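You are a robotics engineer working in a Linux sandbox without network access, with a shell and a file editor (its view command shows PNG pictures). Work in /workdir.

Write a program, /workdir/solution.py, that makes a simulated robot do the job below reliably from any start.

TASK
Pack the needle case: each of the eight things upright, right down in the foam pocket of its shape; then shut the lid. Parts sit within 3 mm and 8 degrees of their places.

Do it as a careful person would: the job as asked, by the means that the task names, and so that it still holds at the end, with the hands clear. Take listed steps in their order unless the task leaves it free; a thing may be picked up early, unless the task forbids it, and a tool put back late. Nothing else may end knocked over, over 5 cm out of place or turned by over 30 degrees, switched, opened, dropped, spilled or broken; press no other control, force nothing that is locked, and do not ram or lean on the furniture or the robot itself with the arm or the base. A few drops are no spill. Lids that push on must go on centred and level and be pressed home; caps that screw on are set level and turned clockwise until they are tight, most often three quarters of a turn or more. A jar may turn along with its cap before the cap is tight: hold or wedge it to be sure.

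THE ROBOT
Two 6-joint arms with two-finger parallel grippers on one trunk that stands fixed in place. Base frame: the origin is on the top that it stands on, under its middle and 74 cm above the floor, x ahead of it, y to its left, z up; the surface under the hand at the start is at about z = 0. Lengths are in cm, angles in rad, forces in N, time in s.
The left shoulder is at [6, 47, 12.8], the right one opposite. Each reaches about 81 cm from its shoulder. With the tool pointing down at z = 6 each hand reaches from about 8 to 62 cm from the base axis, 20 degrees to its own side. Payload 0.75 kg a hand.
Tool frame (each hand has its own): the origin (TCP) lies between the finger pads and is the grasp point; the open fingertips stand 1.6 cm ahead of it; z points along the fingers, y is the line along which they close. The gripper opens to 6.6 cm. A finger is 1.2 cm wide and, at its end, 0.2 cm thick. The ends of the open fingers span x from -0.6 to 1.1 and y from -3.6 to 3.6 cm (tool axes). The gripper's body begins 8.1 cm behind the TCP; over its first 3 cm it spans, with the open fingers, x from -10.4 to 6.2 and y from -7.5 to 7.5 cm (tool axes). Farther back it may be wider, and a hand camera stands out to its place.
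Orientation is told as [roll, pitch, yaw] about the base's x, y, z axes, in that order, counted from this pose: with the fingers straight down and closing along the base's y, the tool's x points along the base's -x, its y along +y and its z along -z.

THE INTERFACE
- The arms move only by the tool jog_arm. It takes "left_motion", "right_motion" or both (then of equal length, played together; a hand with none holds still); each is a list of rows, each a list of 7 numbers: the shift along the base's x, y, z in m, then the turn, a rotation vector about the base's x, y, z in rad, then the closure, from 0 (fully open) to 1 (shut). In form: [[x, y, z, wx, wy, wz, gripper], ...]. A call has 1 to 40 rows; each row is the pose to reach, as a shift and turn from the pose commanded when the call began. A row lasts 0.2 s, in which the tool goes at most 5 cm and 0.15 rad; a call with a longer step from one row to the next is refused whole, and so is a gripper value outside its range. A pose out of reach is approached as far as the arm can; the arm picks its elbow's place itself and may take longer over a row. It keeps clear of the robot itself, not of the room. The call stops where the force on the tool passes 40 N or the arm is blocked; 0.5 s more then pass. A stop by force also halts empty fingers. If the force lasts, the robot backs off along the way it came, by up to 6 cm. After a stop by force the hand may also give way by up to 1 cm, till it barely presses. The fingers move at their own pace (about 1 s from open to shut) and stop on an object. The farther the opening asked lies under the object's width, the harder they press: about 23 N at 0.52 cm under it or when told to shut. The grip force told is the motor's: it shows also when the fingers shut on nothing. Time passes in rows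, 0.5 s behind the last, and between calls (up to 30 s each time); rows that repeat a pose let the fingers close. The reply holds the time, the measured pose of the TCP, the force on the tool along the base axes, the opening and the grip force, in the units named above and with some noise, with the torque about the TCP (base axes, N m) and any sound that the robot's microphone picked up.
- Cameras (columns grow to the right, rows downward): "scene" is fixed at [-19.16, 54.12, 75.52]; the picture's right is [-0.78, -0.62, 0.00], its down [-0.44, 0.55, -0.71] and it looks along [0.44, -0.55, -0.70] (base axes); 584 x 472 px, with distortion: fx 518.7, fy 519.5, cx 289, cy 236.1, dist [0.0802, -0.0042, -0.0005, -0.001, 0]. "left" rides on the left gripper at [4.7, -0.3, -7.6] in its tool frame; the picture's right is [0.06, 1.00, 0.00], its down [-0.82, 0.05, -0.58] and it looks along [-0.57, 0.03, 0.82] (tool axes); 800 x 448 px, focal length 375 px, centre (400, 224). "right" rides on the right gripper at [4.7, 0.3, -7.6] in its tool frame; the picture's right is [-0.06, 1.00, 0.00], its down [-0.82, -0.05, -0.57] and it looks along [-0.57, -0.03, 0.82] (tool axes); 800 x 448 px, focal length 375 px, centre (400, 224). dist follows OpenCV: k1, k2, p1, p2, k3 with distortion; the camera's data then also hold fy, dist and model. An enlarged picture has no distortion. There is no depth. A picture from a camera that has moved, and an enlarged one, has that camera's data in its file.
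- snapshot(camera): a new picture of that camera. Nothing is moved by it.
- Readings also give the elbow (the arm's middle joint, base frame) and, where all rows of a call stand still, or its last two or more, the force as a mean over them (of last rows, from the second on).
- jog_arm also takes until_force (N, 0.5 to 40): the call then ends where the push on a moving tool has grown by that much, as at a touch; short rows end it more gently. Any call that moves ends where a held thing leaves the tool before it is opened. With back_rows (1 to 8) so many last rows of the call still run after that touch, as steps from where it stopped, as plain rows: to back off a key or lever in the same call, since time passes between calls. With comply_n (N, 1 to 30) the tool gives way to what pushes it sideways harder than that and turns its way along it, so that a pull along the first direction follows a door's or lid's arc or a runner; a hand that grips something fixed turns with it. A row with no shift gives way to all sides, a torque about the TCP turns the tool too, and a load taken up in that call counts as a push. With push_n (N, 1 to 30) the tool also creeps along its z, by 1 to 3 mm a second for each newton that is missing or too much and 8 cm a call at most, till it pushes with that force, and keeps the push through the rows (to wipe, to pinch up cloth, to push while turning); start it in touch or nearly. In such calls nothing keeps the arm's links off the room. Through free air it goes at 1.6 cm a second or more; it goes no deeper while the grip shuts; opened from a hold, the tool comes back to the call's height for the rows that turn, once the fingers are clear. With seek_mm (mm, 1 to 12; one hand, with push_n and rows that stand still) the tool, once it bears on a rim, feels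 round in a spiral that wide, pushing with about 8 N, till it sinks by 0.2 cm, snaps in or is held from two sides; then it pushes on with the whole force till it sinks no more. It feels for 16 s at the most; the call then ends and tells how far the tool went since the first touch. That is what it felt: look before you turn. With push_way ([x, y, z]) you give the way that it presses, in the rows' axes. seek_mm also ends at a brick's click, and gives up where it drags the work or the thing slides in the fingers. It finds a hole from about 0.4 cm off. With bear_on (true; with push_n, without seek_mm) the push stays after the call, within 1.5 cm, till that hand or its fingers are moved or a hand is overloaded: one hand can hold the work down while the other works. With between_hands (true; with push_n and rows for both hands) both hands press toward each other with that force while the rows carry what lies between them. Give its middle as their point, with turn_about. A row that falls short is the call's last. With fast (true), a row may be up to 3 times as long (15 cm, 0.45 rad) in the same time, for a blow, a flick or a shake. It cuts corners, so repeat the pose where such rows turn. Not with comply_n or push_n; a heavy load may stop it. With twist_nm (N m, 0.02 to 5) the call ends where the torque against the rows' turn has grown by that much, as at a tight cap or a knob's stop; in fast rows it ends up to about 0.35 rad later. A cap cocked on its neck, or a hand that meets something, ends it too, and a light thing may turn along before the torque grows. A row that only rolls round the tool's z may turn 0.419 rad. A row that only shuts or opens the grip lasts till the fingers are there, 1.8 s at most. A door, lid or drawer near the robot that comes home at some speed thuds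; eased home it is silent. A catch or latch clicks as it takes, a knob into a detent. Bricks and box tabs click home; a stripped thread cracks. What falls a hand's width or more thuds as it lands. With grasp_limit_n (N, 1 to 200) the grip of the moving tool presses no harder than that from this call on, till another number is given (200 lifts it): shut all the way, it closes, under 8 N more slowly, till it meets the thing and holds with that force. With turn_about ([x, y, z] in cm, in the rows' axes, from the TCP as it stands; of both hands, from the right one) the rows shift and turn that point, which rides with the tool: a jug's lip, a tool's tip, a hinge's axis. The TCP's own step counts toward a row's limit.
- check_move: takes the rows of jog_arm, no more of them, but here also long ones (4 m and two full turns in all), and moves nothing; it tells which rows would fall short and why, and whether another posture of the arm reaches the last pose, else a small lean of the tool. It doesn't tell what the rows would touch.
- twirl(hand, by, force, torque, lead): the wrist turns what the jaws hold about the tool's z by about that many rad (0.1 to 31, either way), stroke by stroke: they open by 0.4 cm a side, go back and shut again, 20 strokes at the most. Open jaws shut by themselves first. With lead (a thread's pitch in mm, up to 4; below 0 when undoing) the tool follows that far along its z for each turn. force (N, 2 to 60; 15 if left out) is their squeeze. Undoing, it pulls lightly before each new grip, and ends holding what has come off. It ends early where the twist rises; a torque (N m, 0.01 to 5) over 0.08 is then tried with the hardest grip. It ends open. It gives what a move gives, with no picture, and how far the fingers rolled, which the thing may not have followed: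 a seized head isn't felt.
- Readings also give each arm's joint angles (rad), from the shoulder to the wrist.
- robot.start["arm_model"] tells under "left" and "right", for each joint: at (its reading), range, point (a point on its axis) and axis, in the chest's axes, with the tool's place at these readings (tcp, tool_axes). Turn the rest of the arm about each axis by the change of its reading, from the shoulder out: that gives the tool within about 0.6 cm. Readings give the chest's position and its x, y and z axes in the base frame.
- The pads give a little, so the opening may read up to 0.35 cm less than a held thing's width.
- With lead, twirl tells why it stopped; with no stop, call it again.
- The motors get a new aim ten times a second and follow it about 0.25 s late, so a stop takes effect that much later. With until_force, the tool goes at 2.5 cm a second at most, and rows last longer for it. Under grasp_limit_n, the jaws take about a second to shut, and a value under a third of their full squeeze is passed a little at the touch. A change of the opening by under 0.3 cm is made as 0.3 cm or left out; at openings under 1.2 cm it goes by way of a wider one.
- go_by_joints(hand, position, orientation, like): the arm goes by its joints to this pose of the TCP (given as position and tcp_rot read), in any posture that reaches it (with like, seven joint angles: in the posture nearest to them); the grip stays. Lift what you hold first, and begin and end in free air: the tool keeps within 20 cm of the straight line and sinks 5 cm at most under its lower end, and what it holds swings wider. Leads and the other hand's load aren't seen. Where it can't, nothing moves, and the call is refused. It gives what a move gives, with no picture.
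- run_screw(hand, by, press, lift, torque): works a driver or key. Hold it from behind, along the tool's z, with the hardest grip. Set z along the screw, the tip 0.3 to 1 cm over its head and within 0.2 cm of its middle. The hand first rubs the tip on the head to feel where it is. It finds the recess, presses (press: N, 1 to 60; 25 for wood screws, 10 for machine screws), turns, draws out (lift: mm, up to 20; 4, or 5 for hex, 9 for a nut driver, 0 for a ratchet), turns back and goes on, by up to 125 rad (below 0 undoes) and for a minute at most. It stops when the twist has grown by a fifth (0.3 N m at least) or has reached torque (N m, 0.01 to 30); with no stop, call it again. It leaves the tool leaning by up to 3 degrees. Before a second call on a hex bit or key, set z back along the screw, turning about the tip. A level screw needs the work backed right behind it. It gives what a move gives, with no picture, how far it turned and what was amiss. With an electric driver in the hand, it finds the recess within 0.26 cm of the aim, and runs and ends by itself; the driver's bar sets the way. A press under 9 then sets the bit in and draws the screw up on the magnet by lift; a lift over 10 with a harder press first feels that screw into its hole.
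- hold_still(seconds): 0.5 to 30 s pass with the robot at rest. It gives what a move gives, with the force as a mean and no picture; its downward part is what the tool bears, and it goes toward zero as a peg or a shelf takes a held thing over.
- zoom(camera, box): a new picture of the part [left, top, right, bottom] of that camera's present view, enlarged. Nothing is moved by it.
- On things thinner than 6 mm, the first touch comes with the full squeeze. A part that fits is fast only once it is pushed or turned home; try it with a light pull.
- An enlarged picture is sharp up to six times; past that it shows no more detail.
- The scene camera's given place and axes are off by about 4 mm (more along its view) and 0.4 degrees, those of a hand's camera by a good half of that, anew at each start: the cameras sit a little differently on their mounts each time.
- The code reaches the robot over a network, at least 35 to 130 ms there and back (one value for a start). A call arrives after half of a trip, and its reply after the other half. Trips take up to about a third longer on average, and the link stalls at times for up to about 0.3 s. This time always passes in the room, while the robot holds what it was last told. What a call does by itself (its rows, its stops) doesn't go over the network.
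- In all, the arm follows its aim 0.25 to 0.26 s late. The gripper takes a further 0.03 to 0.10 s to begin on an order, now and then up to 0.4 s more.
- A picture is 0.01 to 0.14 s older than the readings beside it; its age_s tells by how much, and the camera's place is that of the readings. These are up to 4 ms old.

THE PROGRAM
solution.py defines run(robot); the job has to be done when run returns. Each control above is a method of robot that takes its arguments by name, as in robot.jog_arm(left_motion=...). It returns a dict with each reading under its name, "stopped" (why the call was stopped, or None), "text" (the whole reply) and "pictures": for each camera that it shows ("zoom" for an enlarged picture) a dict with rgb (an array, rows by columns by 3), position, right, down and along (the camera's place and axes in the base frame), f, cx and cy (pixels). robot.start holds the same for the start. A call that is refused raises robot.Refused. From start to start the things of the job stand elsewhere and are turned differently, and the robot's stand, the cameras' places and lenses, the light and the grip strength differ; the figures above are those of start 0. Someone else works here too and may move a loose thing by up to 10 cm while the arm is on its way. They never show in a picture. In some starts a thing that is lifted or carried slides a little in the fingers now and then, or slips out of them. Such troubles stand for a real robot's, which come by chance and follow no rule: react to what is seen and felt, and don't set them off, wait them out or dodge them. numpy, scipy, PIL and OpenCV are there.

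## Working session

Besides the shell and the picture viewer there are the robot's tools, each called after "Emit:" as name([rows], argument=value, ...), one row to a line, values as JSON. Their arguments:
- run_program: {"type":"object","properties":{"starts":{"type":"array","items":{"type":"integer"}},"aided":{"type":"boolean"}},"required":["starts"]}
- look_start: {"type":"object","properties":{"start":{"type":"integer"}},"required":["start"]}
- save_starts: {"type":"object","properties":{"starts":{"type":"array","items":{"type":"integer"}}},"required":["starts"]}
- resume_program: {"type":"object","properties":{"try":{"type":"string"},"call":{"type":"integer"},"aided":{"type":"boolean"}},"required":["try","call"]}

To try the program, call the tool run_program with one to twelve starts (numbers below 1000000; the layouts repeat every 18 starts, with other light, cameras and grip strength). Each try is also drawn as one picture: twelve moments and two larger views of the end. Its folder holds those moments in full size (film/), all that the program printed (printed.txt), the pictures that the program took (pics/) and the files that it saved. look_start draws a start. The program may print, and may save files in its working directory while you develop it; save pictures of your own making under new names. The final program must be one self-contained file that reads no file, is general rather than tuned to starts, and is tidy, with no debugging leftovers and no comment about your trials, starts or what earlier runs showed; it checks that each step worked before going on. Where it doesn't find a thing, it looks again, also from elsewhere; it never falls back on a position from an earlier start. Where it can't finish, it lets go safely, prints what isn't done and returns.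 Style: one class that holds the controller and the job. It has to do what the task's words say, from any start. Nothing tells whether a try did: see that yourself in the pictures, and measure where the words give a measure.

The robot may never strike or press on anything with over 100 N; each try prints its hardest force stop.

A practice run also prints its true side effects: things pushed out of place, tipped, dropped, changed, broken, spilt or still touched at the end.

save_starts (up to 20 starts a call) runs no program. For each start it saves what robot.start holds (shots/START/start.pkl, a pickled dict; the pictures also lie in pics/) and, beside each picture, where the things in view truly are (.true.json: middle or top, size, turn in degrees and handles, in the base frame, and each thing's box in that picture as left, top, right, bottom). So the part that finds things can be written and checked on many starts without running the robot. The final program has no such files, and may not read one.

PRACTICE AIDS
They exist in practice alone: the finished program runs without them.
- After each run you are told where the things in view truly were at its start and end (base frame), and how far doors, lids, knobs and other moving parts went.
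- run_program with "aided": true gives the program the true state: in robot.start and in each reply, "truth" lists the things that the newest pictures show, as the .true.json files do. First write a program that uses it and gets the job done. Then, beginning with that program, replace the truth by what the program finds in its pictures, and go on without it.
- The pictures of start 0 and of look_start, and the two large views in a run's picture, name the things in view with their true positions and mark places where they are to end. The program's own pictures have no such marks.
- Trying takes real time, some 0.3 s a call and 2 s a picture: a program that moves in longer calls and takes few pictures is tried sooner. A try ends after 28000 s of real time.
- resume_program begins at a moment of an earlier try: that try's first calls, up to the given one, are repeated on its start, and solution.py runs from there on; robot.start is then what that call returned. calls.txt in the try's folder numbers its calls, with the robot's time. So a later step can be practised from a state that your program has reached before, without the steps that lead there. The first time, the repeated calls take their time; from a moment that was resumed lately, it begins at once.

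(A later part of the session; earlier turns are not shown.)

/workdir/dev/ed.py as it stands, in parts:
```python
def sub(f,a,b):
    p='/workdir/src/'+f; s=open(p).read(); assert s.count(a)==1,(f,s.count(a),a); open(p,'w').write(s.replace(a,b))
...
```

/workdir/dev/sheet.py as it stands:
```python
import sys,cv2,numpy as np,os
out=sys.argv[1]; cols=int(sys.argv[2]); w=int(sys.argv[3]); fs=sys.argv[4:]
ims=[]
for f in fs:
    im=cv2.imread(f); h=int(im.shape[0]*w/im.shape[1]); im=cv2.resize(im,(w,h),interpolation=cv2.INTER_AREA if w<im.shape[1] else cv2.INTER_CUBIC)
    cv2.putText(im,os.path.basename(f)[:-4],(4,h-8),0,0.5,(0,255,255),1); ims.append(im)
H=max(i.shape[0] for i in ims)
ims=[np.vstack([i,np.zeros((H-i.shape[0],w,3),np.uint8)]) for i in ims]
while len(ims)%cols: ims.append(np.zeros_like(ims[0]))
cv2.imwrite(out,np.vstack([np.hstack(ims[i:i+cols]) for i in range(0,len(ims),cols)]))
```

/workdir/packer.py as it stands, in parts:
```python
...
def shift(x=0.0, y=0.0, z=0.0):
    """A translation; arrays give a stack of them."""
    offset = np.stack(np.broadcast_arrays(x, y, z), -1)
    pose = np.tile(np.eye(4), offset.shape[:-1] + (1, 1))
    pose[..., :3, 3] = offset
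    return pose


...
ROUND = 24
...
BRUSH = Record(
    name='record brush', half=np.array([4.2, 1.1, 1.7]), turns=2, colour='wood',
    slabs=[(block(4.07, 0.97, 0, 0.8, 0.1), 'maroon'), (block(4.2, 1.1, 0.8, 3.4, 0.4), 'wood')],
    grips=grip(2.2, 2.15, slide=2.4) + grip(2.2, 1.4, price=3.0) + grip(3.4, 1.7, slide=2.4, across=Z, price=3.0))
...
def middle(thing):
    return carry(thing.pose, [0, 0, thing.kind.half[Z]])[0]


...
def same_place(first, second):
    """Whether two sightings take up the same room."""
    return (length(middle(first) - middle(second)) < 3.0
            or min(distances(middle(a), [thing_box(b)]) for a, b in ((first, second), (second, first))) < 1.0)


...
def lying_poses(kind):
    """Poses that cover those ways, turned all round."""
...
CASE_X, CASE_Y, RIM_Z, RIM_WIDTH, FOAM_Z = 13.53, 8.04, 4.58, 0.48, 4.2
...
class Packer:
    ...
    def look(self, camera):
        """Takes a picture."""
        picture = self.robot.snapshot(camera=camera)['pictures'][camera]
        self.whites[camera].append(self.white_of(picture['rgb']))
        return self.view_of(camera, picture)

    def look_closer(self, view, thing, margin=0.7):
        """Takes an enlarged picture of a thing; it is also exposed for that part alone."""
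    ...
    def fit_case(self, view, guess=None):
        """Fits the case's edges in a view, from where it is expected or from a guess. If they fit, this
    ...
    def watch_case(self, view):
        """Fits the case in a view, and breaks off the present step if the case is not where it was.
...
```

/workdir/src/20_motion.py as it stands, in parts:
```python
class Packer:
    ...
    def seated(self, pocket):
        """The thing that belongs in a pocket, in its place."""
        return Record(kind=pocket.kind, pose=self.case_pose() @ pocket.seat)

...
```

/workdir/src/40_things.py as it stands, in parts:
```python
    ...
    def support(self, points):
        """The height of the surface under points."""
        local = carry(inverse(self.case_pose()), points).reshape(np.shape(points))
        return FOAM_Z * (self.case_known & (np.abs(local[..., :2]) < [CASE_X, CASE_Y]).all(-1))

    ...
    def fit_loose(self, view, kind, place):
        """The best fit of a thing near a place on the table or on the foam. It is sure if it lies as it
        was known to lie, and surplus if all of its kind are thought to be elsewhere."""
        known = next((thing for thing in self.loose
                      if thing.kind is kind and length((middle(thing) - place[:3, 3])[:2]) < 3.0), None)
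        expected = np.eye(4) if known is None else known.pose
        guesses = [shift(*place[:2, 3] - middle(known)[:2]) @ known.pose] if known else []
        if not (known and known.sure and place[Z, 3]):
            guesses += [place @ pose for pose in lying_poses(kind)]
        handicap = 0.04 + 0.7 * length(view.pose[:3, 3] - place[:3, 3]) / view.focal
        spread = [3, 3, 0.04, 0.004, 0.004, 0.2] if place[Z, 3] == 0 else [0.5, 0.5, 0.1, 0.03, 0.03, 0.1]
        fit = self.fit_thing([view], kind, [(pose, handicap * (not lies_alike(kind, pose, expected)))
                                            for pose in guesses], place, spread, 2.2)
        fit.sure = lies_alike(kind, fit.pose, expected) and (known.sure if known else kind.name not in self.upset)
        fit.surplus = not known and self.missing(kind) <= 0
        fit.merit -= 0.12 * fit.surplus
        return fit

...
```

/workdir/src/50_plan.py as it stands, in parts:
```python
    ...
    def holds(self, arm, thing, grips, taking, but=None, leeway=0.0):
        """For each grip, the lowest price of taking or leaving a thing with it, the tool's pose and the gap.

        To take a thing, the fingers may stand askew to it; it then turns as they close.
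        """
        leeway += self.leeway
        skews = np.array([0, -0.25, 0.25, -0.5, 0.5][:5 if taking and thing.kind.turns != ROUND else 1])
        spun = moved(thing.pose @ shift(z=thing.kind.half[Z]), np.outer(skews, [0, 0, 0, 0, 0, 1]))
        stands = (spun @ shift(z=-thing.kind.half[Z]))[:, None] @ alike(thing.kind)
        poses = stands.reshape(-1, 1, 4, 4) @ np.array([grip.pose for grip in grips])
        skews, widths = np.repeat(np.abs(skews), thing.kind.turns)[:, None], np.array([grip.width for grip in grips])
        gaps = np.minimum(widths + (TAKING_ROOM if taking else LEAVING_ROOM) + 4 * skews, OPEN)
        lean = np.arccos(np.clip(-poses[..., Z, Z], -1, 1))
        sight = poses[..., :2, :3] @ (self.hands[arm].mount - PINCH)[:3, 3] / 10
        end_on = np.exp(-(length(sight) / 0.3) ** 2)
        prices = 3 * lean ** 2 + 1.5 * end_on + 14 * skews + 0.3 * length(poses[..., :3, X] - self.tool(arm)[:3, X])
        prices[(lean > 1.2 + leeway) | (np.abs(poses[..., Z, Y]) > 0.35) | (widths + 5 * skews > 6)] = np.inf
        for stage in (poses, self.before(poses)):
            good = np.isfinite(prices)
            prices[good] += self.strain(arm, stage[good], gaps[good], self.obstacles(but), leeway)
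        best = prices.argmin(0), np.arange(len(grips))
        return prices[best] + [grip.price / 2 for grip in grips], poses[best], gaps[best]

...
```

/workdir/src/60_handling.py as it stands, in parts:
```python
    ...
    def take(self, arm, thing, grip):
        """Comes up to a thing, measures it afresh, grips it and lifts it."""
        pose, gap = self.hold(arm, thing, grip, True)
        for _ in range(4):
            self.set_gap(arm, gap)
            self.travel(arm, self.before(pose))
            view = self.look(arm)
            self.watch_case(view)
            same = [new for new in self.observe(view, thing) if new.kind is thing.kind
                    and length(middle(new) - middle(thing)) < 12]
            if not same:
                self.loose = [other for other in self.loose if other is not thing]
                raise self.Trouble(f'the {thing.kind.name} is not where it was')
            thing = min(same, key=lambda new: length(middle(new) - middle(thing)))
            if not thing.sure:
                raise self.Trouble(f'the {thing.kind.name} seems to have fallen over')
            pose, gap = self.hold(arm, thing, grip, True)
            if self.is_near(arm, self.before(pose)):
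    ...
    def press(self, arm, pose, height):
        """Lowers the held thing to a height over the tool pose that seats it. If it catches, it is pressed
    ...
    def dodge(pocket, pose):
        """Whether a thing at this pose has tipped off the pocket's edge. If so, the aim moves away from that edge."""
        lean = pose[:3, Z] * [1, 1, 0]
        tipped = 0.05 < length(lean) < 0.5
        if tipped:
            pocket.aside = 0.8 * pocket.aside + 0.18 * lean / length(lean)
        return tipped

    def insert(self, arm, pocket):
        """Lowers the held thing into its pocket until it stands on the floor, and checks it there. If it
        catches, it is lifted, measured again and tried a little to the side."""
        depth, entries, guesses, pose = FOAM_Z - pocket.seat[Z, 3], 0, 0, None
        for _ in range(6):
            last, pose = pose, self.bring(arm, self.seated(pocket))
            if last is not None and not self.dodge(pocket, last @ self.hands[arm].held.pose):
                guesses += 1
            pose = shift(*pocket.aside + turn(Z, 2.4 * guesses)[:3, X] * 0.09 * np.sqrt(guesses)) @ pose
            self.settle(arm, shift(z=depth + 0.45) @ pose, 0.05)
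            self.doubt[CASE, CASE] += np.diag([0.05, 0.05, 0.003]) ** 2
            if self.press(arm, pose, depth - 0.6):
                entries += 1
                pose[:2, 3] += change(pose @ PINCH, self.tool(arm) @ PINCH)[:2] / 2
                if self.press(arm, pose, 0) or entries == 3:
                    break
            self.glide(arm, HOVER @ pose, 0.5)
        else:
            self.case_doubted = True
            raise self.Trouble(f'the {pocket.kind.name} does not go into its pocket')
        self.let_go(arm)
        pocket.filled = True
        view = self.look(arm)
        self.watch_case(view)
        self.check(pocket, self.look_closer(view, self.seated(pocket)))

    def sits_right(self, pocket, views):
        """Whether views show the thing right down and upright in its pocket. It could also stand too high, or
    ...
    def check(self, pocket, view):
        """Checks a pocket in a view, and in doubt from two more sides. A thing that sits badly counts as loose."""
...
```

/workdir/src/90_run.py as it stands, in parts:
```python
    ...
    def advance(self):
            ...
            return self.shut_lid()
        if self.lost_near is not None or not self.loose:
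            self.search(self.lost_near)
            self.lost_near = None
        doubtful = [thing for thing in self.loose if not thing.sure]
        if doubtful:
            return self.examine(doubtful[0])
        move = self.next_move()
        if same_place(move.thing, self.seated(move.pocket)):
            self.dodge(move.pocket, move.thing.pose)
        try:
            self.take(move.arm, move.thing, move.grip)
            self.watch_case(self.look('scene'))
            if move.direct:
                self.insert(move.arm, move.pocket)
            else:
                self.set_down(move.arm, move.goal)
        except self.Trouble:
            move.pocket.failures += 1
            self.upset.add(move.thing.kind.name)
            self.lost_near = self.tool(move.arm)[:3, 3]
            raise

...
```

Emit:
run_program(starts=[2024,2025,2026,2027], aided=true)

```text
start 2024: the program ran to its end; ended at 1440 s after 634 calls; force stops 0; side effects: none; picture: runs/043_start2024/film.png
truly, at the start (base frame, cm): needle case middle [51.7, -5.8, 2.3], turned 154.0 degrees; record weight middle [38.1, -47.7, 2.0], turned -171.0 degrees; record centre middle [19.3, 33.4, 1.3], turned 87.0 degrees; record centre middle [23.3, -8.4, 1.3], turned -137.0 degrees; stylus cleaner bottle middle [51.7, 15.1, 2.8], turned -107.0 degrees; record brush middle [21.1, -20.7, 1.7], turned -19.0 degrees; stylus box middle [25.7, 9.4, 1.7], turned -123.0 degrees; stylus box middle [26.5, -34.4, 1.7], turned -99.0 degrees; music drive middle [36.2, 13.9, 2.2], turned 78.0 degrees; needle case lid middle [45.0, -19.4, 11.6], turned to 110.0 degrees (shut 0.0, open 110.0)
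truly, at the end (base frame, cm): needle case middle [51.6, -5.6, 2.3], turned 153.0 degrees; record weight middle [57.4, -14.1, 4.8], turned 64.0 degrees; record centre middle [45.7, -8.1, 4.5], turned -34.0 degrees; record centre middle [51.2, -10.9, 4.5], turned -129.0 degrees; stylus cleaner bottle middle [40.6, -5.9, 4.0], turned -104.0 degrees; record brush middle [59.2, -6.9, 4.3], turned -27.0 degrees; stylus box middle [47.8, -1.3, 4.3], turned 153.0 degrees; stylus box middle [52.2, -3.6, 4.3], turned -26.0 degrees; music drive middle [43.1, 0.5, 4.0], turned -26.0 degrees
truly, parts that move: needle case lid turns from 0 (shut) to 110 (open) degrees: 110 at the start, -0 to 110 on the way, -0 at the end
END 8 True setbacks 12

start 2025: the program ran to its end; ended at 1132 s after 541 calls; force stops 0; side effects: none; picture: runs/043_start2025/film.png
truly, at the start (base frame, cm): needle case middle [39.2, -7.3, 2.3], turned 74.0 degrees; record weight middle [41.0, -35.0, 2.0], turned 73.0 degrees; record centre middle [28.3, 34.3, 1.3], turned -138.0 degrees; record centre middle [12.1, -35.0, 1.3], turned 97.0 degrees; stylus cleaner bottle middle [42.2, 16.8, 2.8], turned -131.0 degrees; record brush middle [12.3, -25.5, 1.7], turned -159.0 degrees; stylus box middle [16.4, 6.9, 1.7], turned -48.0 degrees; stylus box middle [27.1, -39.7, 1.7], turned 133.0 degrees; music drive middle [30.6, 17.0, 2.2], turned 71.0 degrees; needle case lid middle [24.6, -3.1, 11.6], turned to 110.0 degrees (shut 0.0, open 110.0)
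truly, at the end (base frame, cm): needle case middle [39.2, -7.3, 2.3], turned 74.0 degrees; record centre middle [35.5, -1.8, 4.5], turned -143.0 degrees; record centre middle [33.9, -7.8, 4.5], turned -16.0 degrees; stylus cleaner bottle middle [36.7, 3.6, 4.0], turned -137.0 degrees; record brush middle [39.4, -15.0, 4.3], turned 74.0 degrees; stylus box middle [41.3, -7.4, 4.3], turned -15.0 degrees; stylus box middle [42.7, -2.5, 4.3], turned -106.0 degrees; music drive middle [43.7, 2.2, 4.0], turned 75.0 degrees; needle case lid middle [38.0, -6.9, 7.3], turned to -0.0 degrees (shut 0.0, open 110.0)
truly, parts that move: needle case lid turns from 0 (shut) to 110 (open) degrees: 110 at the start, -0 to 110 on the way, -0 at the end
END 8 True setbacks 2

start 2026: the program ran to its end; ended at 1242 s after 588 calls; force stops 0; side effects: none; picture: runs/043_start2026/film.png
truly, at the start (base frame, cm): needle case middle [43.8, 4.8, 2.3], turned 107.0 degrees; record weight middle [41.0, -32.8, 2.0], turned -174.0 degrees; record centre middle [41.0, 40.2, 1.3], turned -80.0 degrees; stylus cleaner bottle middle [27.9, 24.7, 2.8], turned -35.0 degrees; record brush middle [26.2, -15.4, 1.7], turned -15.0 degrees; stylus box middle [24.4, -6.1, 1.7], turned -168.0 degrees; stylus box middle [16.9, -31.7, 1.7], turned -87.0 degrees; music drive middle [61.0, 27.5, 2.2], turned -176.0 degrees; needle case lid middle [29.2, 0.4, 11.6], turned to 110.0 degrees (shut 0.0, open 110.0)
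truly, at the end (base frame, cm): needle case middle [43.8, 4.8, 2.3], turned 107.0 degrees; record centre middle [39.7, 1.6, 4.5], turned -122.0 degrees; record centre middle [38.0, 7.5, 4.5], turned -21.0 degrees; stylus cleaner bottle middle [36.1, 12.7, 4.0], turned 11.0 degrees; record brush middle [48.1, -1.5, 4.3], turned 107.0 degrees; stylus box middle [45.7, 5.7, 4.3], turned 107.0 degrees; stylus box middle [44.3, 10.7, 4.3], turned -73.0 degrees; music drive middle [42.5, 15.3, 4.0], turned 107.0 degrees; needle case lid middle [42.6, 4.4, 7.3], turned to -0.0 degrees (shut 0.0, open 110.0)
truly, parts that move: needle case lid turns from 0 (shut) to 110 (open) degrees: 110 at the start, -0 to 110 on the way, -0 at the end
END 8 True setbacks 3

start 2027: the program ran to its end; ended at 963 s after 451 calls; force stops 0; side effects: none; picture: runs/043_start2027/film.png
truly, at the start (base frame, cm): needle case middle [34.3, -8.9, 2.3], turned -97.0 degrees; record weight middle [17.7, -27.4, 2.0], turned 95.0 degrees; record centre middle [37.4, 23.6, 1.3], turned -123.0 degrees; record centre middle [19.4, -36.2, 1.3], turned -5.0 degrees; stylus cleaner bottle middle [13.3, 21.8, 2.8], turned 16.0 degrees; record brush middle [27.3, -36.7, 1.7], turned -61.0 degrees; stylus box middle [52.8, 1.5, 1.7], turned -135.0 degrees; stylus box middle [40.3, -40.4, 1.7], turned -151.0 degrees; music drive middle [13.2, -5.1, 2.2], turned 78.0 degrees; needle case lid middle [49.4, -10.8, 11.6], turned to 110.0 degrees (shut 0.0, open 110.0)
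truly, at the end (base frame, cm): needle case middle [34.3, -8.9, 2.3], turned -97.0 degrees; record centre middle [38.8, -13.7, 4.5], turned 158.0 degrees; record centre middle [39.5, -7.4, 4.5], turned 15.0 degrees; stylus cleaner bottle middle [38.3, -19.2, 4.0], turned -1.0 degrees; stylus box middle [31.6, -14.0, 4.3], turned 173.0 degrees; stylus box middle [32.1, -9.1, 4.3], turned -97.0 degrees; music drive middle [31.2, -18.9, 4.0], turned 83.0 degrees; needle case lid middle [35.6, -9.1, 7.3], turned to -0.0 degrees (shut 0.0, open 110.0)
truly, parts that move: needle case lid turns from 0 (shut) to 110 (open) degrees: 110 at the start, -0 to 110 on the way, -0 at the end
END 8 True setbacks 0
```

```bash
cd /workdir && cp dev/cand1.py solution.py; for r in 2024 2025; do echo "# $r"; grep -E "MOVE|DODGE|Setback|CHECK \w+ False|TRUECASE|STOPPED| at " runs/043_start$r/log.txt | sed 's/  */ /g' | cut -c1-130; done | head -120
```

```text
# 2024
[48] === MOVE brush left 16.5 direct w 2.2 lean 50
[77] CHECK brush False 0.92 [ 0.06 -0.04 0.69 -4.86 -10.66] true [-0.63 0.05 0.8 ] 12
[89] CHECK brush False 0.86 [ 0.04 -0.13 0.69 -6.25 -10.28] true [-0.63 0.05 0.8 ] 12
[89] at check < insert < insert < advance
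Setback: the record brush does not sit right in its pocket.
[104] === MOVE brush left 26.5 direct w 2.2 lean 50
[104] DODGE True [-0.19 0.1 ] left [ 0.16 -0.07]
[114] TRUECASE moved [51.7, -5.8, 2.3] 154.0 [51.8, -5.6, 2.3] 152.0
[114] at take < advance
Setback: the fingers did not close on the record brush.
[132] === MOVE brush left 24.9 direct w 2.2 lean 50
[132] DODGE True [-0.19 0.11] left [0.03 0.01]
[138] at hold < take < advance
Setback: the left hand has no room for the record brush.
[138] === MOVE box right 4.6 direct w 3.2 lean 20
[164] TRUECASE moved [51.8, -5.6, 2.3] 152.0 [51.5, -5.8, 2.3] 153.0
[169] === MOVE box left 4.3 direct w 3.2 lean 25
[198] DODGE False [ 0.01 -0. ] left [ 0.1 -0.23]
[211] DODGE False [-0. -0.] left [ 0.1 -0.23]
[224] DODGE False [0. 0.] left [ 0.1 -0.23]
[238] === MOVE weight right 4.9 direct w 2.4 lean 25
[241] at take < advance
Setback: the record weight is not where it was.
[256] === MOVE weight right 6.3 direct w 2.4 lean 25
[284] DODGE False [ 0. -0.] left [-0.24 0.07]
[297] DODGE True [ 0.12 -0.07] left [-0.08 -0.01]
[310] === MOVE drive left 4.4 direct w 1.6 lean 20
[340] CHECK drive False 0.93 [ 0.12 0.18 -0.1 7.56 -2.62] true [-0.13 -0.09 0. ] 0
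[347] === MOVE centre right 4.6 direct w 3.8 lean 5
[376] === MOVE centre left 6.8 direct w 3.8 lean 30
[415] === MOVE bottle left 2.0 direct w 1.6 lean 20
[443] at next_move < advance
Setback: no thing can be taken to its pocket.
[458] at next_move < advance
Setback: no thing can be taken to its pocket.
[471] === MOVE brush left 34.7 RELAY [24.88 4.12 0. ] [0. 0. 1.] w 2.2 lean 45
[471] DODGE True [-0.19 0.11] left [-0.07 0.06]
[474] at take < advance
Setback: the record brush is not where it was.
[491] === MOVE brush right 34.2 RELAY [18.3 2.22 0. ] [0. 0. 1.] w 2.2 lean 25
[491] DODGE True [-0.19 0.1 ] left [-0.15 0.1 ]
[500] at take < advance
Setback: the fingers did not close on the record brush.
[512] === MOVE brush left 33.5 RELAY [45.54 16.78 0. ] [0. 0. 1.] w 2.2 lean 35
[512] DODGE True [-0.19 0.1 ] left [-0.22 0.13]
[530] TRUECASE moved [51.5, -5.8, 2.3] 153.0 [51.5, -5.6, 2.3] 154.0
[541] === MOVE brush left 19.2 direct w 2.2 lean 50
[565] TRUECASE moved [51.5, -5.6, 2.3] 154.0 [51.6, -5.6, 2.3] 153.0
[569] DODGE True [-0.05 0.03] left [-0.27 0.15]
# 2025
[51] === MOVE drive left 5.3 direct w 1.6 lean 25
[84] at hold < bring < bring < insert < insert < advance
Setback: the left hand has no room for the music drive.
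[104] === MOVE drive left 3.2 direct w 1.6 lean 10
[139] DODGE True [-0.3 0.09] left [ 0.16 -0.05]
[159] DODGE True [-0.33 0.09] left [ 0.02 -0.01]
[172] === MOVE box right 3.3 direct w 3.2 lean 10
[198] DODGE False [0. 0.] left [-0.09 0.23]
[211] DODGE False [-0. -0.] left [-0.09 0.23]
[224] === MOVE centre left 3.5 direct w 3.8 lean 5
[252] === MOVE box right 3.9 direct w 3.2 lean 15
[284] DODGE False [-0. -0.] left [-0.12 0.22]
[293] DODGE False [0. 0.01] left [-0.12 0.22]
[301] === MOVE bottle left 1.2 direct w 1.6 lean 0
[329] === MOVE centre right 7.0 direct w 3.8 lean 15
[363] DODGE False [ 0. -0.] left [0.03 0.25]
[376] DODGE False [ 0.03 -0.04] left [0.03 0.25]
[390] === MOVE brush right 3.6 direct w 2.2 lean 5
[402] STOPPED stopped in row 9 (right hand): the held thing left the tool; the commanded pose is now the
[402] at command < drive < swing < travel < bring < bring < insert < insert < advance
Setback: the right arm did not finish its move (stopped in row 9 (right hand): the held thing left the tool).
[422] === MOVE brush right 26.3 RELAY [ 19.45 -33.21 4.2 ] [0.77 0.64 0. ] w 3.4 lean 90
[442] === MOVE brush right 8.9 direct w 2.2 lean 45
[465] === MOVE weight right 2.0 direct w 2.4 lean 10
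```

```bash
cd /workdir && sed -n '/^\[48\] ===/,/^\[138\] ===/p' runs/043_start2024/log.txt | sed 's/  */ /g' | cut -c1-170; sed -n '/^\[471\] ===/,/^\[541\] ===/p' runs/043_start2024/log.txt | sed 's/  */ /g' | cut -c1-170; R=runs/043_start2024; ls $R/*.jpg | sed 's/.*\///' | tr '\n' ' ' | cut -c1-600
```

```text
[48] === MOVE brush left 16.5 direct w 2.2 lean 50
[53] obs left brush(21.3,-20.5 0.82/1.0 err0.3)
[53] settle 0 [-0.1 -0.18 -0.05]
[59] INSERT error [ 0.31 -0.16 0. ] aside [0. 0. 0.]
[65] held brush 0.93/142/0.83 0.93/135/0.79 d [-0.02 -0.06 -0.01 -0.24] err [-0.08 -0.08 -0. ] tilt 0.3 vs 0
[71] press 1.0 True 2 [ 0.08 -0.09 0.48]
[73] press 0.0 True 2 [ 0.2 -0.11 0.25]
[77] CHECK brush False 0.92 [ 0.06 -0.04 0.69 -4.86 -10.66] true [-0.63 0.05 0.8 ] 12
[89] CHECK brush False 0.86 [ 0.04 -0.13 0.69 -6.25 -10.28] true [-0.63 0.05 0.8 ] 12
[89] at check < insert < insert < advance
Setback: the record brush does not sit right in its pocket.
[104] EXAMINE brush(60.2,-7.4 0.93/1.0 UP[-0.2 0.1 1. ] err0.3) 0.846-0.00 1.036-0.00 1.032-0.00 0.901-1.33 0.912-0.91
[104] === MOVE brush left 26.5 direct w 2.2 lean 50
[104] DODGE True [-0.19 0.1 ] left [ 0.16 -0.07]
[108] obs left brush(61.3,-8.5 0.89/0.6 UP[-0.2 0.1 1. ] err1.8)
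[114] TRUECASE moved [51.7, -5.8, 2.3] 154.0 [51.8, -5.6, 2.3] 152.0
[114] at take < advance
Setback: the fingers did not close on the record brush.
[126] case right False 65 154 cam [0. 0. 0. 0. 0. 0.] case [0. 0. 0.]
[132] EXAMINE brush(60.5,-7.5 0.93/1.0 UP[-0.2 0.1 1. ] err0.3) 0.865-0.00 1.018-0.00 1.019-0.00 1.007-0.00 1.004-0.00
[132] === MOVE brush left 24.9 direct w 2.2 lean 50
[132] DODGE True [-0.19 0.11] left [0.03 0.01]
[136] obs left brush(62.1,-9.3 0.83/0.6 UP[-0.2 0.1 1. ] err2.6)
[138] obs left brush(62.2,-9.9 0.82/0.5 err3.2)
[138] at hold < take < advance
Setback: the left hand has no room for the record brush.
[138] === MOVE box right 4.6 direct w 3.2 lean 20
[471] === MOVE brush left 34.7 RELAY [24.88 4.12 0. ] [0. 0. 1.] w 2.2 lean 45
[471] DODGE True [-0.19 0.11] left [-0.07 0.06]
[474] obs left
[474] at take < advance
Setback: the record brush is not where it was.
[478] obs left brush(60.2,-7.2 0.84/1.0? err0.8 WRONG12)
[491] EXAMINE brush(60.2,-7.6 0.93/1.0 UP[-0.2 0.1 1. ] err0.3) 0.785-0.00 1.023-0.00 1.029-0.00 1.014-0.00 1.014-0.00
[491] === MOVE brush right 34.2 RELAY [18.3 2.22 0. ] [0. 0. 1.] w 2.2 lean 25
[491] DODGE True [-0.19 0.1 ] left [-0.15 0.1 ]
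[495] obs right brush(60.3,-7.6 0.81/0.4 UP[-0.2 0.1 1. ] err0.4)
[500] at take < advance
Setback: the fingers did not close on the record brush.
[512] EXAMINE brush(60.3,-7.4 0.93/1.0 UP[-0.2 0.1 1. ] err0.3) 0.876-0.00 1.038-0.00 1.039-0.00 0.935-0.68 0.948-0.44
[512] === MOVE brush left 33.5 RELAY [45.54 16.78 0. ] [0. 0. 1.] w 2.2 lean 35
[512] DODGE True [-0.19 0.1 ] left [-0.22 0.13]
[518] obs left brush(60.3,-7.4 0.80/0.9 UP[-0.2 0.1 1. ] err0.3)
[520] obs left brush(60.3,-7.4 0.87/0.6 UP[-0.2 0.1 1. ] err0.3)
[530] TRUECASE moved [51.5, -5.8, 2.3] 153.0 [51.5, -5.6, 2.3] 154.0
[536] held brush SLIP 0.80/33/0.21 0.88/138/0.88 d [-0.05 -0.36 0.19 -0.35] err [ 0.3 -0.11 0.03] tilt 1.3 vs 2
[541] === MOVE brush left 19.2 direct w 2.2 lean 50
d0042_obs.jpg d0048_obs.jpg d0053_obs.jpg d0065_held.jpg d0077_check.jpg d0089_check.jpg d0094_exam.jpg d0098_exam.jpg d0104_exam.jpg d0108_obs.jpg d0121_exam.jpg d0126_case.jpg d0127_exam.jpg d0132_exam.jpg d0136_obs.jpg d0138_obs.jpg d0143_obs.jpg d0154_case.jpg d0155_held.jpg d0169_check.jpg d0175_obs.jpg d0185_held.jpg d0198_held.jpg d0211_held.jpg d0224_held.jpg d0238_check.jpg d0241_obs.jpg d0245_obs.jpg d0249_exam.jpg d0253_exam.jpg d0256_exam.jpg d0259_obs.jpg d0271_held.jpg d0284_held.jpg d0297_held.jpg d0309_check.jpg d0316_obs.jpg d0327_held.jpg d0340_check.jpg d0347_check.jpg d0353
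```

```bash
cd /workdir && R=runs/043_start2024; python3 dev/sheet.py v/a.jpg 3 620 $R/d0065_held.jpg $R/d0108_obs.jpg $R/d0136_obs.jpg $R/d0138_obs.jpg $R/d0474_obs.jpg $R/d0495_obs.jpg
```

```text
(no output)
```

View /workdir/v/a.jpg

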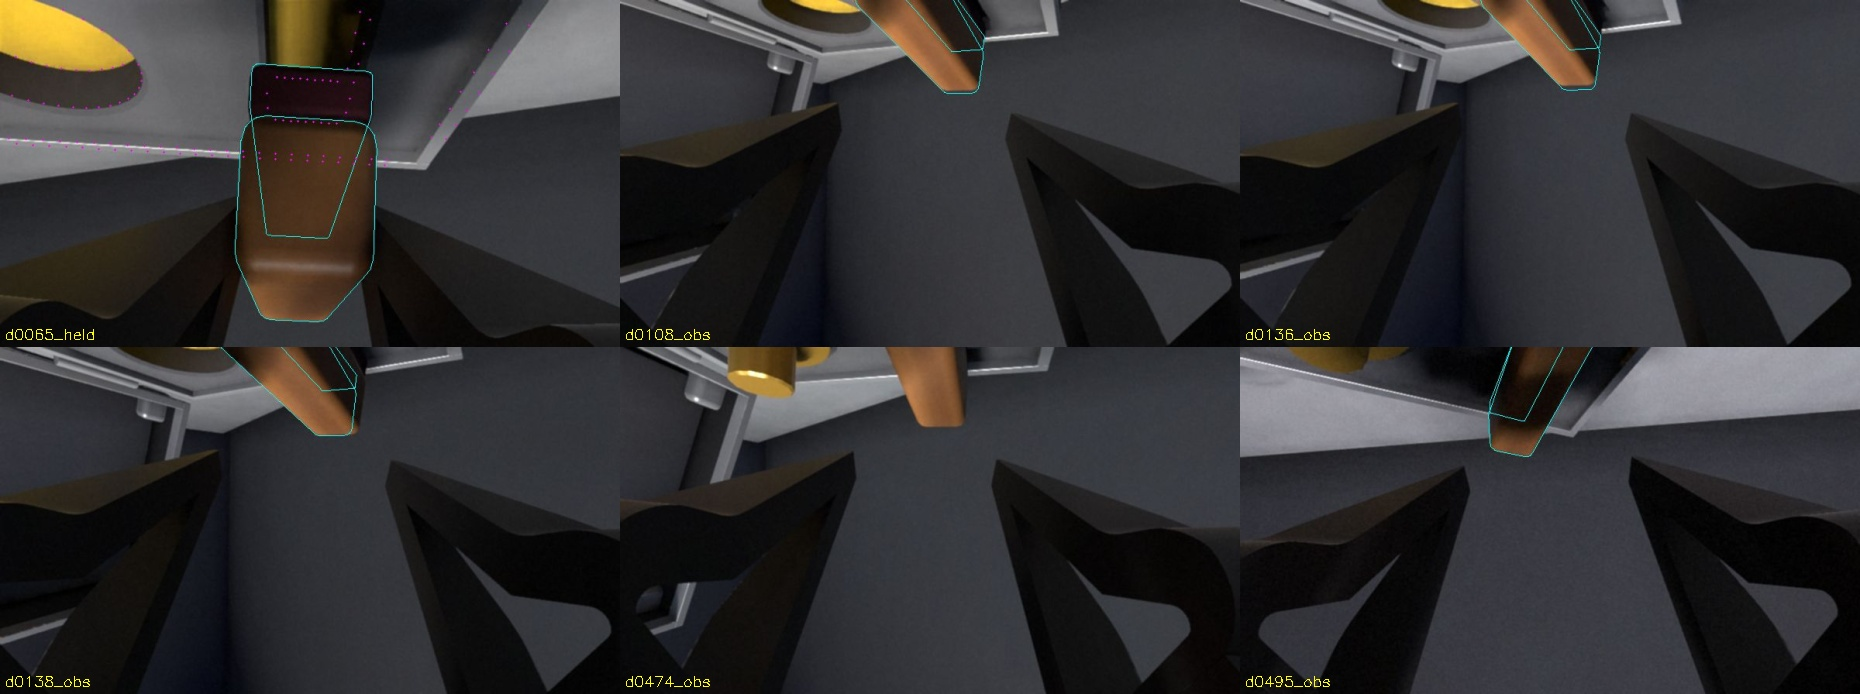

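```bash
cd /workdir && python3 - <<'EOF'
import sys; sys.path.insert(0,'dev')
from ed import *
sub('90_run.py',"""        if same_place(move.thing, self.seated(move.pocket)):
            self.dodge(move.pocket, move.thing.pose)
        try:
            self.take(move.arm, move.thing, move.grip)
""","""        try:
            self.take(move.arm, move.thing, move.grip)
            if same_place(move.thing, self.seated(move.pocket)):
                self.dodge(move.pocket, move.thing.pose)
""")
sub('60_handling.py',"""                if self.press(arm, pose, 0) or entries == 3:
                    break
""","""                down = self.press(arm, pose, 0) and pocket.kind is not BRUSH
                if down or entries == 4 or self.sits_right(pocket, [self.look_down(arm, pocket)]):
                    break
""")
sub('60_handling.py',"""        \"\"\"Lowers the held thing into its pocket until it stands on the floor, and checks it there. If it
        catches, it is lifted, measured again and tried a little to the side.\"\"\"
""","""        \"\"\"Lowers the held thing into its pocket until it stands on the floor, and checks it there. If it
        catches, it is lifted, measured again and tried a little to the side. The brush has to be seen to be
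        down, for it can swing in the fingers with one end still on the edge.\"\"\"
""")
sub('60_handling.py',"""        view = self.look(arm)
        self.watch_case(view)
        self.check(pocket, self.look_closer(view, self.seated(pocket)))
""","""        self.check(pocket, self.look_down(arm, pocket))

    def look_down(self, arm, pocket):
        \"\"\"Takes an enlarged picture of a pocket from the hand that is over it.\"\"\"
        view = self.look(arm)
        self.fit_case(view)
        return self.look_closer(view, self.seated(pocket))
""")
sub('50_plan.py',"""        To take a thing, the fingers may stand askew to it; it then turns as they close.
        \"\"\"
        leeway += self.leeway
        skews = np.array([0, -0.25, 0.25, -0.5, 0.5][:5 if taking and thing.kind.turns != ROUND else 1])
""","""        To take a thing from the table, the fingers may stand askew to it; it then turns as they close.
        \"\"\"
        leeway += self.leeway
        may_turn = taking and thing.kind.turns != ROUND and not self.support(middle(thing))
        skews = np.array([0, -0.25, 0.25, -0.5, 0.5] if may_turn else [0])
""")
sub('40_things.py',"""        guesses = [shift(*place[:2, 3] - middle(known)[:2]) @ known.pose] if known else []
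        if not (known and known.sure and place[Z, 3]):
            guesses += [place @ pose for pose in lying_poses(kind)]
""","""        if known and known.sure and place[Z, 3]:
            guesses, place = [known.pose], shift(*middle(known)[:2], FOAM_Z)
        else:
            guesses = [shift(*place[:2, 3] - middle(known)[:2]) @ known.pose] if known else []
            guesses += [place @ pose for pose in lying_poses(kind)]
""")
EOF
bash dev/build.sh; awk 'length>120' src/*.py; cp dev/bias.py solution.py; sed -n '/def insert/,/def look_down/p' src/60_handling.py
```

```text
    def insert(self, arm, pocket):
        """Lowers the held thing into its pocket until it stands on the floor, and checks it there. If it
        catches, it is lifted, measured again and tried a little to the side. The brush has to be seen to be
        down, for it can swing in the fingers with one end still on the edge."""
        depth, entries, guesses, pose = FOAM_Z - pocket.seat[Z, 3], 0, 0, None
        for _ in range(6):
            last, pose = pose, self.bring(arm, self.seated(pocket))
            if last is not None and not self.dodge(pocket, last @ self.hands[arm].held.pose):
                guesses += 1
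            pose = shift(*pocket.aside + turn(Z, 2.4 * guesses)[:3, X] * 0.09 * np.sqrt(guesses)) @ pose
            self.settle(arm, shift(z=depth + 0.45) @ pose, 0.05)
            self.doubt[CASE, CASE] += np.diag([0.05, 0.05, 0.003]) ** 2
            if self.press(arm, pose, depth - 0.6):
                entries += 1
                pose[:2, 3] += change(pose @ PINCH, self.tool(arm) @ PINCH)[:2] / 2
                down = self.press(arm, pose, 0) and pocket.kind is not BRUSH
                if down or entries == 4 or self.sits_right(pocket, [self.look_down(arm, pocket)]):
                    break
            self.glide(arm, HOVER @ pose, 0.5)
        else:
            self.case_doubted = True
            raise self.Trouble(f'the {pocket.kind.name} does not go into its pocket')
        self.let_go(arm)
        pocket.filled = True
        self.check(pocket, self.look_down(arm, pocket))

    def look_down(self, arm, pocket):
```

Emit:
run_program(starts=[2024,2028,2030,2031,2032,2033], aided=true)

```text
start 2024: the program ran to its end; ended at 1927 s after 927 calls; force stops 0; side effects: none; picture: runs/044_start2024/film.png
truly, at the start (base frame, cm): needle case middle [51.7, -5.8, 2.3], turned 154.0 degrees; record weight middle [38.1, -47.7, 2.0], turned -171.0 degrees; record centre middle [19.3, 33.4, 1.3], turned 87.0 degrees; record centre middle [23.3, -8.4, 1.3], turned -137.0 degrees; stylus cleaner bottle middle [51.7, 15.1, 2.8], turned -107.0 degrees; record brush middle [21.1, -20.7, 1.7], turned -19.0 degrees; stylus box middle [25.7, 9.4, 1.7], turned -123.0 degrees; stylus box middle [26.5, -34.4, 1.7], turned -99.0 degrees; music drive middle [36.2, 13.9, 2.2], turned 78.0 degrees; needle case lid middle [45.0, -19.4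, 11.6], turned to 110.0 degrees (shut 0.0, open 110.0)
truly, at the end (base frame, cm): needle case middle [52.0, -6.0, 2.3], turned 153.0 degrees; record centre middle [46.1, -8.5, 4.5], turned -30.0 degrees; record centre middle [51.5, -11.2, 4.5], turned -131.0 degrees; stylus cleaner bottle middle [40.9, -6.2, 4.0], turned -117.0 degrees; record brush middle [59.6, -7.3, 4.3], turned -27.0 degrees; stylus box middle [52.6, -3.9, 4.3], turned -117.0 degrees; stylus box middle [48.1, -1.7, 4.3], turned -117.0 degrees; music drive middle [43.7, 0.2, 4.0], turned -27.0 degrees
truly, parts that move: needle case lid turns from 0 (shut) to 110 (open) degrees: 110 at the start, -0 to 110 on the way, -0 at the end
END 8 True setbacks 19

start 2028: the program ran to its end; ended at 766 s after 364 calls; force stops 0; side effects: none; picture: runs/044_start2028/film.png
truly, at the start (base frame, cm): needle case middle [24.3, 0.2, 2.3], turned 1.0 degrees; record weight middle [20.6, -29.6, 2.0], turned -54.0 degrees; record centre middle [44.3, 3.9, 1.3], turned 145.0 degrees; record centre middle [34.0, -26.6, 1.3], turned -153.0 degrees; stylus cleaner bottle middle [52.5, 10.3, 2.8], turned -71.0 degrees; record brush middle [15.4, -16.3, 1.7], turned 166.0 degrees; stylus box middle [17.7, 23.2, 1.7], turned -151.0 degrees; stylus box middle [34.9, -32.9, 1.7], turned 108.0 degrees; music drive middle [28.0, 26.5, 2.2], turned 172.0 degrees; needle case lid middle [24.0, 15.4, 11.6], turned to 110.0 degrees (shut 0.0, open 110.0)
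truly, at the end (base frame, cm): needle case middle [24.3, 0.2, 2.3], turned 1.0 degrees; record centre middle [28.4, 5.2, 4.5], turned -103.0 degrees; stylus cleaner bottle middle [33.9, 5.6, 4.0], turned -25.0 degrees; record brush middle [16.9, -2.2, 4.3], turned -179.0 degrees; stylus box middle [24.7, -1.8, 4.3], turned 1.0 degrees; stylus box middle [29.7, -1.7, 4.3], turned -179.0 degrees; music drive middle [34.6, -1.3, 4.0], turned 1.0 degrees; needle case lid middle [24.3, 1.5, 7.3], turned to -0.0 degrees (shut 0.0, open 110.0)
truly, parts that move: needle case lid turns from 0 (shut) to 110 (open) degrees: 110 at the start, -0 to 110 on the way, -0 at the end
END 8 True setbacks 0

start 2030: the program ran to its end; ended at 1331 s after 613 calls; force stops 0; side effects: none; picture: runs/044_start2030/film.png
truly, at the start (base frame, cm): needle case middle [49.9, -2.8, 2.3], turned 5.0 degrees; record weight middle [62.9, -27.4, 2.0], turned -80.0 degrees; record centre middle [49.0, 29.1, 1.3], turned 38.0 degrees; record centre middle [28.6, -31.6, 1.3], turned 20.0 degrees; stylus cleaner bottle middle [31.9, 21.0, 2.8], turned -40.0 degrees; record brush middle [35.2, -28.0, 1.7], turned -77.0 degrees; stylus box middle [46.3, 16.1, 1.7], turned -173.0 degrees; stylus box middle [28.4, -11.9, 1.7], turned -10.0 degrees; music drive middle [23.6, 25.4, 2.2], turned -175.0 degrees; needle case lid middle [48.5, 12.3, 11.6], turned to 110.0 degrees (shut 0.0, open 110.0)
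truly, at the end (base frame, cm): needle case middle [49.8, -2.9, 2.3], turned 5.0 degrees; record weight middle [40.4, 1.2, 4.8], turned -65.0 degrees; record centre middle [47.5, 1.7, 4.5], turned 29.0 degrees; record centre middle [53.5, 2.3, 4.5], turned 99.0 degrees; stylus cleaner bottle middle [59.1, 3.2, 4.0], turned -47.0 degrees; record brush middle [42.5, -5.9, 4.3], turned -175.0 degrees; stylus box middle [50.5, -4.9, 4.3], turned -85.0 degrees; stylus box middle [55.3, -4.5, 4.3], turned 5.0 degrees; music drive middle [60.3, -3.8, 4.0], turned -175.0 degrees
truly, parts that move: needle case lid turns from 0 (shut) to 110 (open) degrees: 110 at the start, -0 to 110 on the way, -0 at the end
END 8 True setbacks 2

start 2031: the program ran to its end; ended at 1574 s after 670 calls; force stops 0; side effects: none; picture: runs/044_start2031/film.png
truly, at the start (base frame, cm): needle case middle [36.9, -6.8, 2.3], turned 16.0 degrees; record weight middle [40.2, -37.6, 2.0], turned 64.0 degrees; record centre middle [36.3, 23.8, 1.3], turned -7.0 degrees; record centre middle [7.6, -28.6, 1.3], turned 36.0 degrees; stylus cleaner bottle middle [46.2, 32.1, 2.8], turned -146.0 degrees; record brush middle [45.9, -25.6, 1.7], turned 65.0 degrees; stylus box middle [27.8, 15.5, 1.7], turned 168.0 degrees; stylus box middle [22.1, -34.2, 1.7], turned -130.0 degrees; music drive middle [14.8, 16.2, 2.2], turned 107.0 degrees; needle case lid middle [32.8, 7.8, 11.6], turned to 110.0 degrees (shut 0.0, open 110.0)
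truly, at the end (base frame, cm): needle case middle [36.9, -6.7, 2.3], turned 16.0 degrees; record weight middle [27.0, -4.4, 4.8], turned 34.0 degrees; record centre middle [33.7, -2.5, 4.5], turned -53.0 degrees; record centre middle [39.7, -0.7, 4.5], turned 127.0 degrees; stylus cleaner bottle middle [44.9, 1.0, 4.0], turned 152.0 degrees; record brush middle [30.4, -10.8, 4.3], turned 16.0 degrees; stylus box middle [37.8, -8.5, 4.3], turned -164.0 degrees; stylus box middle [42.6, -7.2, 4.3], turned -164.0 degrees; music drive middle [47.2, -5.5, 4.0], turned 16.0 degrees; needle case lid middle [36.6, -5.4, 7.3], turned to -0.0 degrees (shut 0.0, open 110.0)
truly, parts that move: needle case lid turns from 0 (shut) to 110 (open) degrees: 110 at the start, -0 to 110 on the way, -0 at the end
END 8 False setbacks 26

start 2032: the program ran to its end; ended at 797 s after 375 calls; force stops 0; side effects: none; picture: runs/044_start2032/film.png
truly, at the start (base frame, cm): needle case middle [39.1, 5.0, 2.3], turned -167.0 degrees; record weight middle [50.6, -20.3, 2.0], turned 140.0 degrees; record centre middle [36.4, 23.8, 1.3], turned -70.0 degrees; record centre middle [13.5, -22.3, 1.3], turned -77.0 degrees; stylus cleaner bottle middle [21.4, 24.1, 2.8], turned 48.0 degrees; record brush middle [19.7, -11.1, 1.7], turned -108.0 degrees; stylus box middle [20.8, 33.7, 1.7], turned 143.0 degrees; stylus box middle [27.7, -17.8, 1.7], turned -123.0 degrees; music drive middle [21.1, 16.0, 2.2], turned 0.0 degrees; needle case lid middle [42.4, -9.8, 11.6], turned to 110.0 degrees (shut 0.0, open 110.0)
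truly, at the end (base frame, cm): needle case middle [39.1, 5.0, 2.3], turned -167.0 degrees; record centre middle [42.1, 0.6, 4.5], turned -82.0 degrees; record centre middle [36.1, -0.6, 4.5], turned -92.0 degrees; stylus cleaner bottle middle [30.7, -2.3, 4.0], turned 13.0 degrees; record brush middle [45.9, 8.8, 4.3], turned 13.0 degrees; stylus box middle [38.3, 7.0, 4.3], turned 102.0 degrees; stylus box middle [33.3, 5.9, 4.3], turned 103.0 degrees; music drive middle [28.7, 4.5, 4.0], turned 13.0 degrees; needle case lid middle [39.3, 3.8, 7.3], turned to -0.0 degrees (shut 0.0, open 110.0)
truly, parts that move: needle case lid turns from 0 (shut) to 110 (open) degrees: 110 at the start, -0 to 110 on the way, -0 at the end
END 8 True setbacks 1

start 2033: the program ran to its end; ended at 1377 s after 635 calls; force stops 0; side effects: none; picture: runs/044_start2033/film.png
truly, at the start (base frame, cm): needle case middle [47.1, -2.3, 2.3], turned -25.0 degrees; record weight middle [22.6, -29.4, 2.0], turned 121.0 degrees; record centre middle [37.3, 35.3, 1.3], turned -146.0 degrees; record centre middle [25.7, -47.3, 1.3], turned 50.0 degrees; stylus cleaner bottle middle [19.6, 4.3, 2.8], turned 27.0 degrees; record brush middle [49.8, -40.2, 1.7], turned 63.0 degrees; stylus box middle [30.8, 20.3, 1.7], turned 130.0 degrees; stylus box middle [36.2, -28.8, 1.7], turned 163.0 degrees; music drive middle [18.5, -10.1, 2.2], turned 69.0 degrees; needle case lid middle [53.5, 11.5, 11.6], turned to 110.0 degrees (shut 0.0, open 110.0)
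truly, at the end (base frame, cm): needle case middle [47.2, -2.3, 2.3], turned -25.0 degrees; record centre middle [53.0, 0.4, 4.5], turned -24.0 degrees; stylus cleaner bottle middle [58.3, -1.6, 4.0], turned -69.0 degrees; record brush middle [39.4, -1.2, 4.3], turned -25.0 degrees; stylus box middle [51.3, -6.5, 4.3], turned 65.0 degrees; stylus box middle [46.7, -4.3, 4.3], turned 155.0 degrees; music drive middle [55.7, -8.2, 4.0], turned 155.0 degrees
truly, parts that move: needle case lid turns from 0 (shut) to 110 (open) degrees: 110 at the start, -0 to 110 on the way, -0 at the end
END 8 True setbacks 2
```

```bash
cd /workdir && cp dev/cand1.py solution.py; f(){ grep -E "MOVE|DODGE|Setback|CHECK \w+ False|TRUECASE|STOPPED|LID|EXAM|Not done" runs/044_start$1/log.txt | sed 's/  */ /g' | cut -c1-120; }; f 2031 | tail -60
```

```text
[147] === MOVE drive left 6.8 direct w 1.6 lean 30
[171] DODGE False [0. 0.] left [-0.09 0.34]
[184] DODGE False [ 0. -0.] left [-0.09 0.34]
[193] TRUECASE moved [36.9, -6.8, 2.3] 16.0 [36.9, -6.7, 2.3] 16.0
[200] === MOVE centre right 4.2 direct w 3.8 lean 10
[240] === MOVE box right 2.9 direct w 3.2 lean 5
[266] === MOVE centre left 4.0 direct w 3.8 lean 5
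[292] === MOVE box left 6.5 direct w 3.2 lean 25
[302] LID 109.8
[303] LID 109.6
[304] LID 110.0
[328] === MOVE weight right 1.8 direct w 2.4 lean 0
[358] DODGE False [0. 0.] left [0.16 0.19]
[372] === MOVE brush right 3.6 direct w 2.2 lean 5
[443] === LID
[447] LID 2.5
[456] LID 2.1
[457] LID 2.5
Setback: the catch of the lid does not take.
[465] LID 2.1
[466] LID 1.8
[467] LID 2.5
Setback: the catch of the lid does not take.
[476] LID 1.8
[477] LID 2.5
Setback: the catch of the lid does not take.
[484] LID 2.3
[485] LID 2.5
Setback: the catch of the lid does not take.
Setback: the catch of the lid does not take.
Setback: the catch of the lid does not take.
Setback: the catch of the lid does not take.
[518] LID 1.9
[519] LID 2.5
Setback: the catch of the lid does not take.
Setback: the catch of the lid does not take.
[534] LID 2.2
[535] LID 2.5
Setback: the catch of the lid does not take.
[544] LID 2.0
[545] LID 2.5
Setback: the catch of the lid does not take.
Setback: the catch of the lid does not take.
[563] LID 2.3
[564] LID 1.9
[565] LID -0.0
Setback: the catch of the lid does not take.
Setback: the catch of the lid does not take.
Setback: the catch of the lid does not take.
Setback: the catch of the lid does not take.
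Setback: the catch of the lid does not take.
Setback: the catch of the lid does not take.
Setback: the catch of the lid does not take.
Setback: the catch of the lid does not take.
Setback: the catch of the lid does not take.
Setback: the catch of the lid does not take.
Setback: the catch of the lid does not take.
Setback: the catch of the lid does not take.
Setback: the catch of the lid does not take.
Not done: the lid is not shut.
```

```bash
cd /workdir; f(){ grep -E "MOVE|DODGE|Setback|CHECK \w+ False|STOPPED|LID|Not done" runs/044_start$1/log.txt | sed 's/  */ /g' | cut -c1-120; }; f 2024 | head -90
```

```text
[48] === MOVE brush left 16.5 direct w 2.2 lean 50
[76] CHECK brush False 0.84 [-0.03 -0.01 0.71 -1.75 -2.02] true [-0.4 0.05 0.8 ] 12
Setback: the left hand has no room for the record brush.
[106] === MOVE brush left 11.9 direct w 2.2 lean 50
[134] DODGE False [-0.04 0.02] left [ 0.31 -0.16]
[141] CHECK brush False 0.84 [ 0.03 -0.03 0.47 1.57 1.36] true [-0.31 0.1 0.8 ] 12
Setback: the left hand has no room for the record brush.
[168] === MOVE box right 4.6 direct w 3.2 lean 20
[201] === MOVE box right 4.6 direct w 3.2 lean 20
[229] === MOVE weight right 5.3 direct w 2.4 lean 25
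[260] === MOVE drive left 4.4 direct w 1.6 lean 25
[293] DODGE False [0.02 0.01] left [-0.16 -0.31]
[307] === MOVE centre right 4.7 direct w 3.8 lean 5
[338] === MOVE centre left 7.0 direct w 3.8 lean 30
[374] === MOVE bottle left 2.1 direct w 1.6 lean 20
Setback: no thing can be taken to its pocket.
Setback: no thing can be taken to its pocket.
[425] === MOVE brush left 14.6 direct w 2.2 lean 50
[453] CHECK brush False 0.84 [-0.09 0. 0.62 6.79 8.09] true [-0.54 0.1 0.9 ] 13
Setback: the left hand has no room for the record brush.
[481] === MOVE brush left 17.2 direct w 2.2 lean 50
[508] CHECK brush False 0.79 [ 0.05 -0.06 0.72 -3.97 -10.64] true [-0.54 0.1 0.8 ] 12
Setback: the left hand has no room for the record brush.
[537] === MOVE brush left 15.6 direct w 2.2 lean 50
[560] CHECK brush False 0.79 [ 0.06 -0.05 0.72 -4.05 -9.97] true [-0. 0.14 0.7 ] 11
Setback: the left hand has no room for the record brush.
[588] === MOVE brush left 19.4 direct w 2.2 lean 50
[622] CHECK brush False 0.87 [-0.08 -0.01 1.02 5.71 9.99] true [-0.4 0.05 0.9 ] 10
Setback: the left hand has no room for the record brush.
[652] === MOVE brush left 16.1 direct w 2.2 lean 50
[681] CHECK brush False 0.84 [-0.09 -0.02 0.68 7.22 8.51] true [-0.41 0. 0.9 ] 13
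Setback: the left hand has no room for the record brush.
[706] === MOVE brush left 16.7 direct w 2.2 lean 50
[732] CHECK brush False 0.77 [ 0.11 -0.11 0.39 -1.33 -6.06] true [-0.05 -0.04 0.4 ] 5
Setback: the left hand has no room for the record brush.
[757] === MOVE brush right 22.6 RELAY [24.27 -5.43 0. ] [0. 0. 1.] w 2.2 lean 20
[784] === MOVE brush left 17.4 direct w 2.2 lean 50
[813] CHECK brush False 0.76 [-0.01 -0.05 0.24 0.47 -3.35] true [-0.1 0.05 0.2 ] 2
[820] DODGE False [-0.04 0.02] left [ 0.31 -0.16]
[842] CHECK weight False 0.93 [ 0.03 -0.06 0.32 0.39 0.39] true [-0.12 -0. 0.05] 0
[849] CHECK weight False 0.95 [ 0.23 -0.24 0.1 0.46 0.89] true [-0.12 -0. 0.05] 0
Setback: the record weight does not sit right in its pocket.
[861] === MOVE weight right 6.5 direct w 2.4 lean 15
Setback: the record weight is not where it was.
Setback: no thing can be taken to its pocket.
[911] === LID
[915] LID 2.6
[921] LID 1.9
[922] LID 1.6
[923] LID -0.0
```

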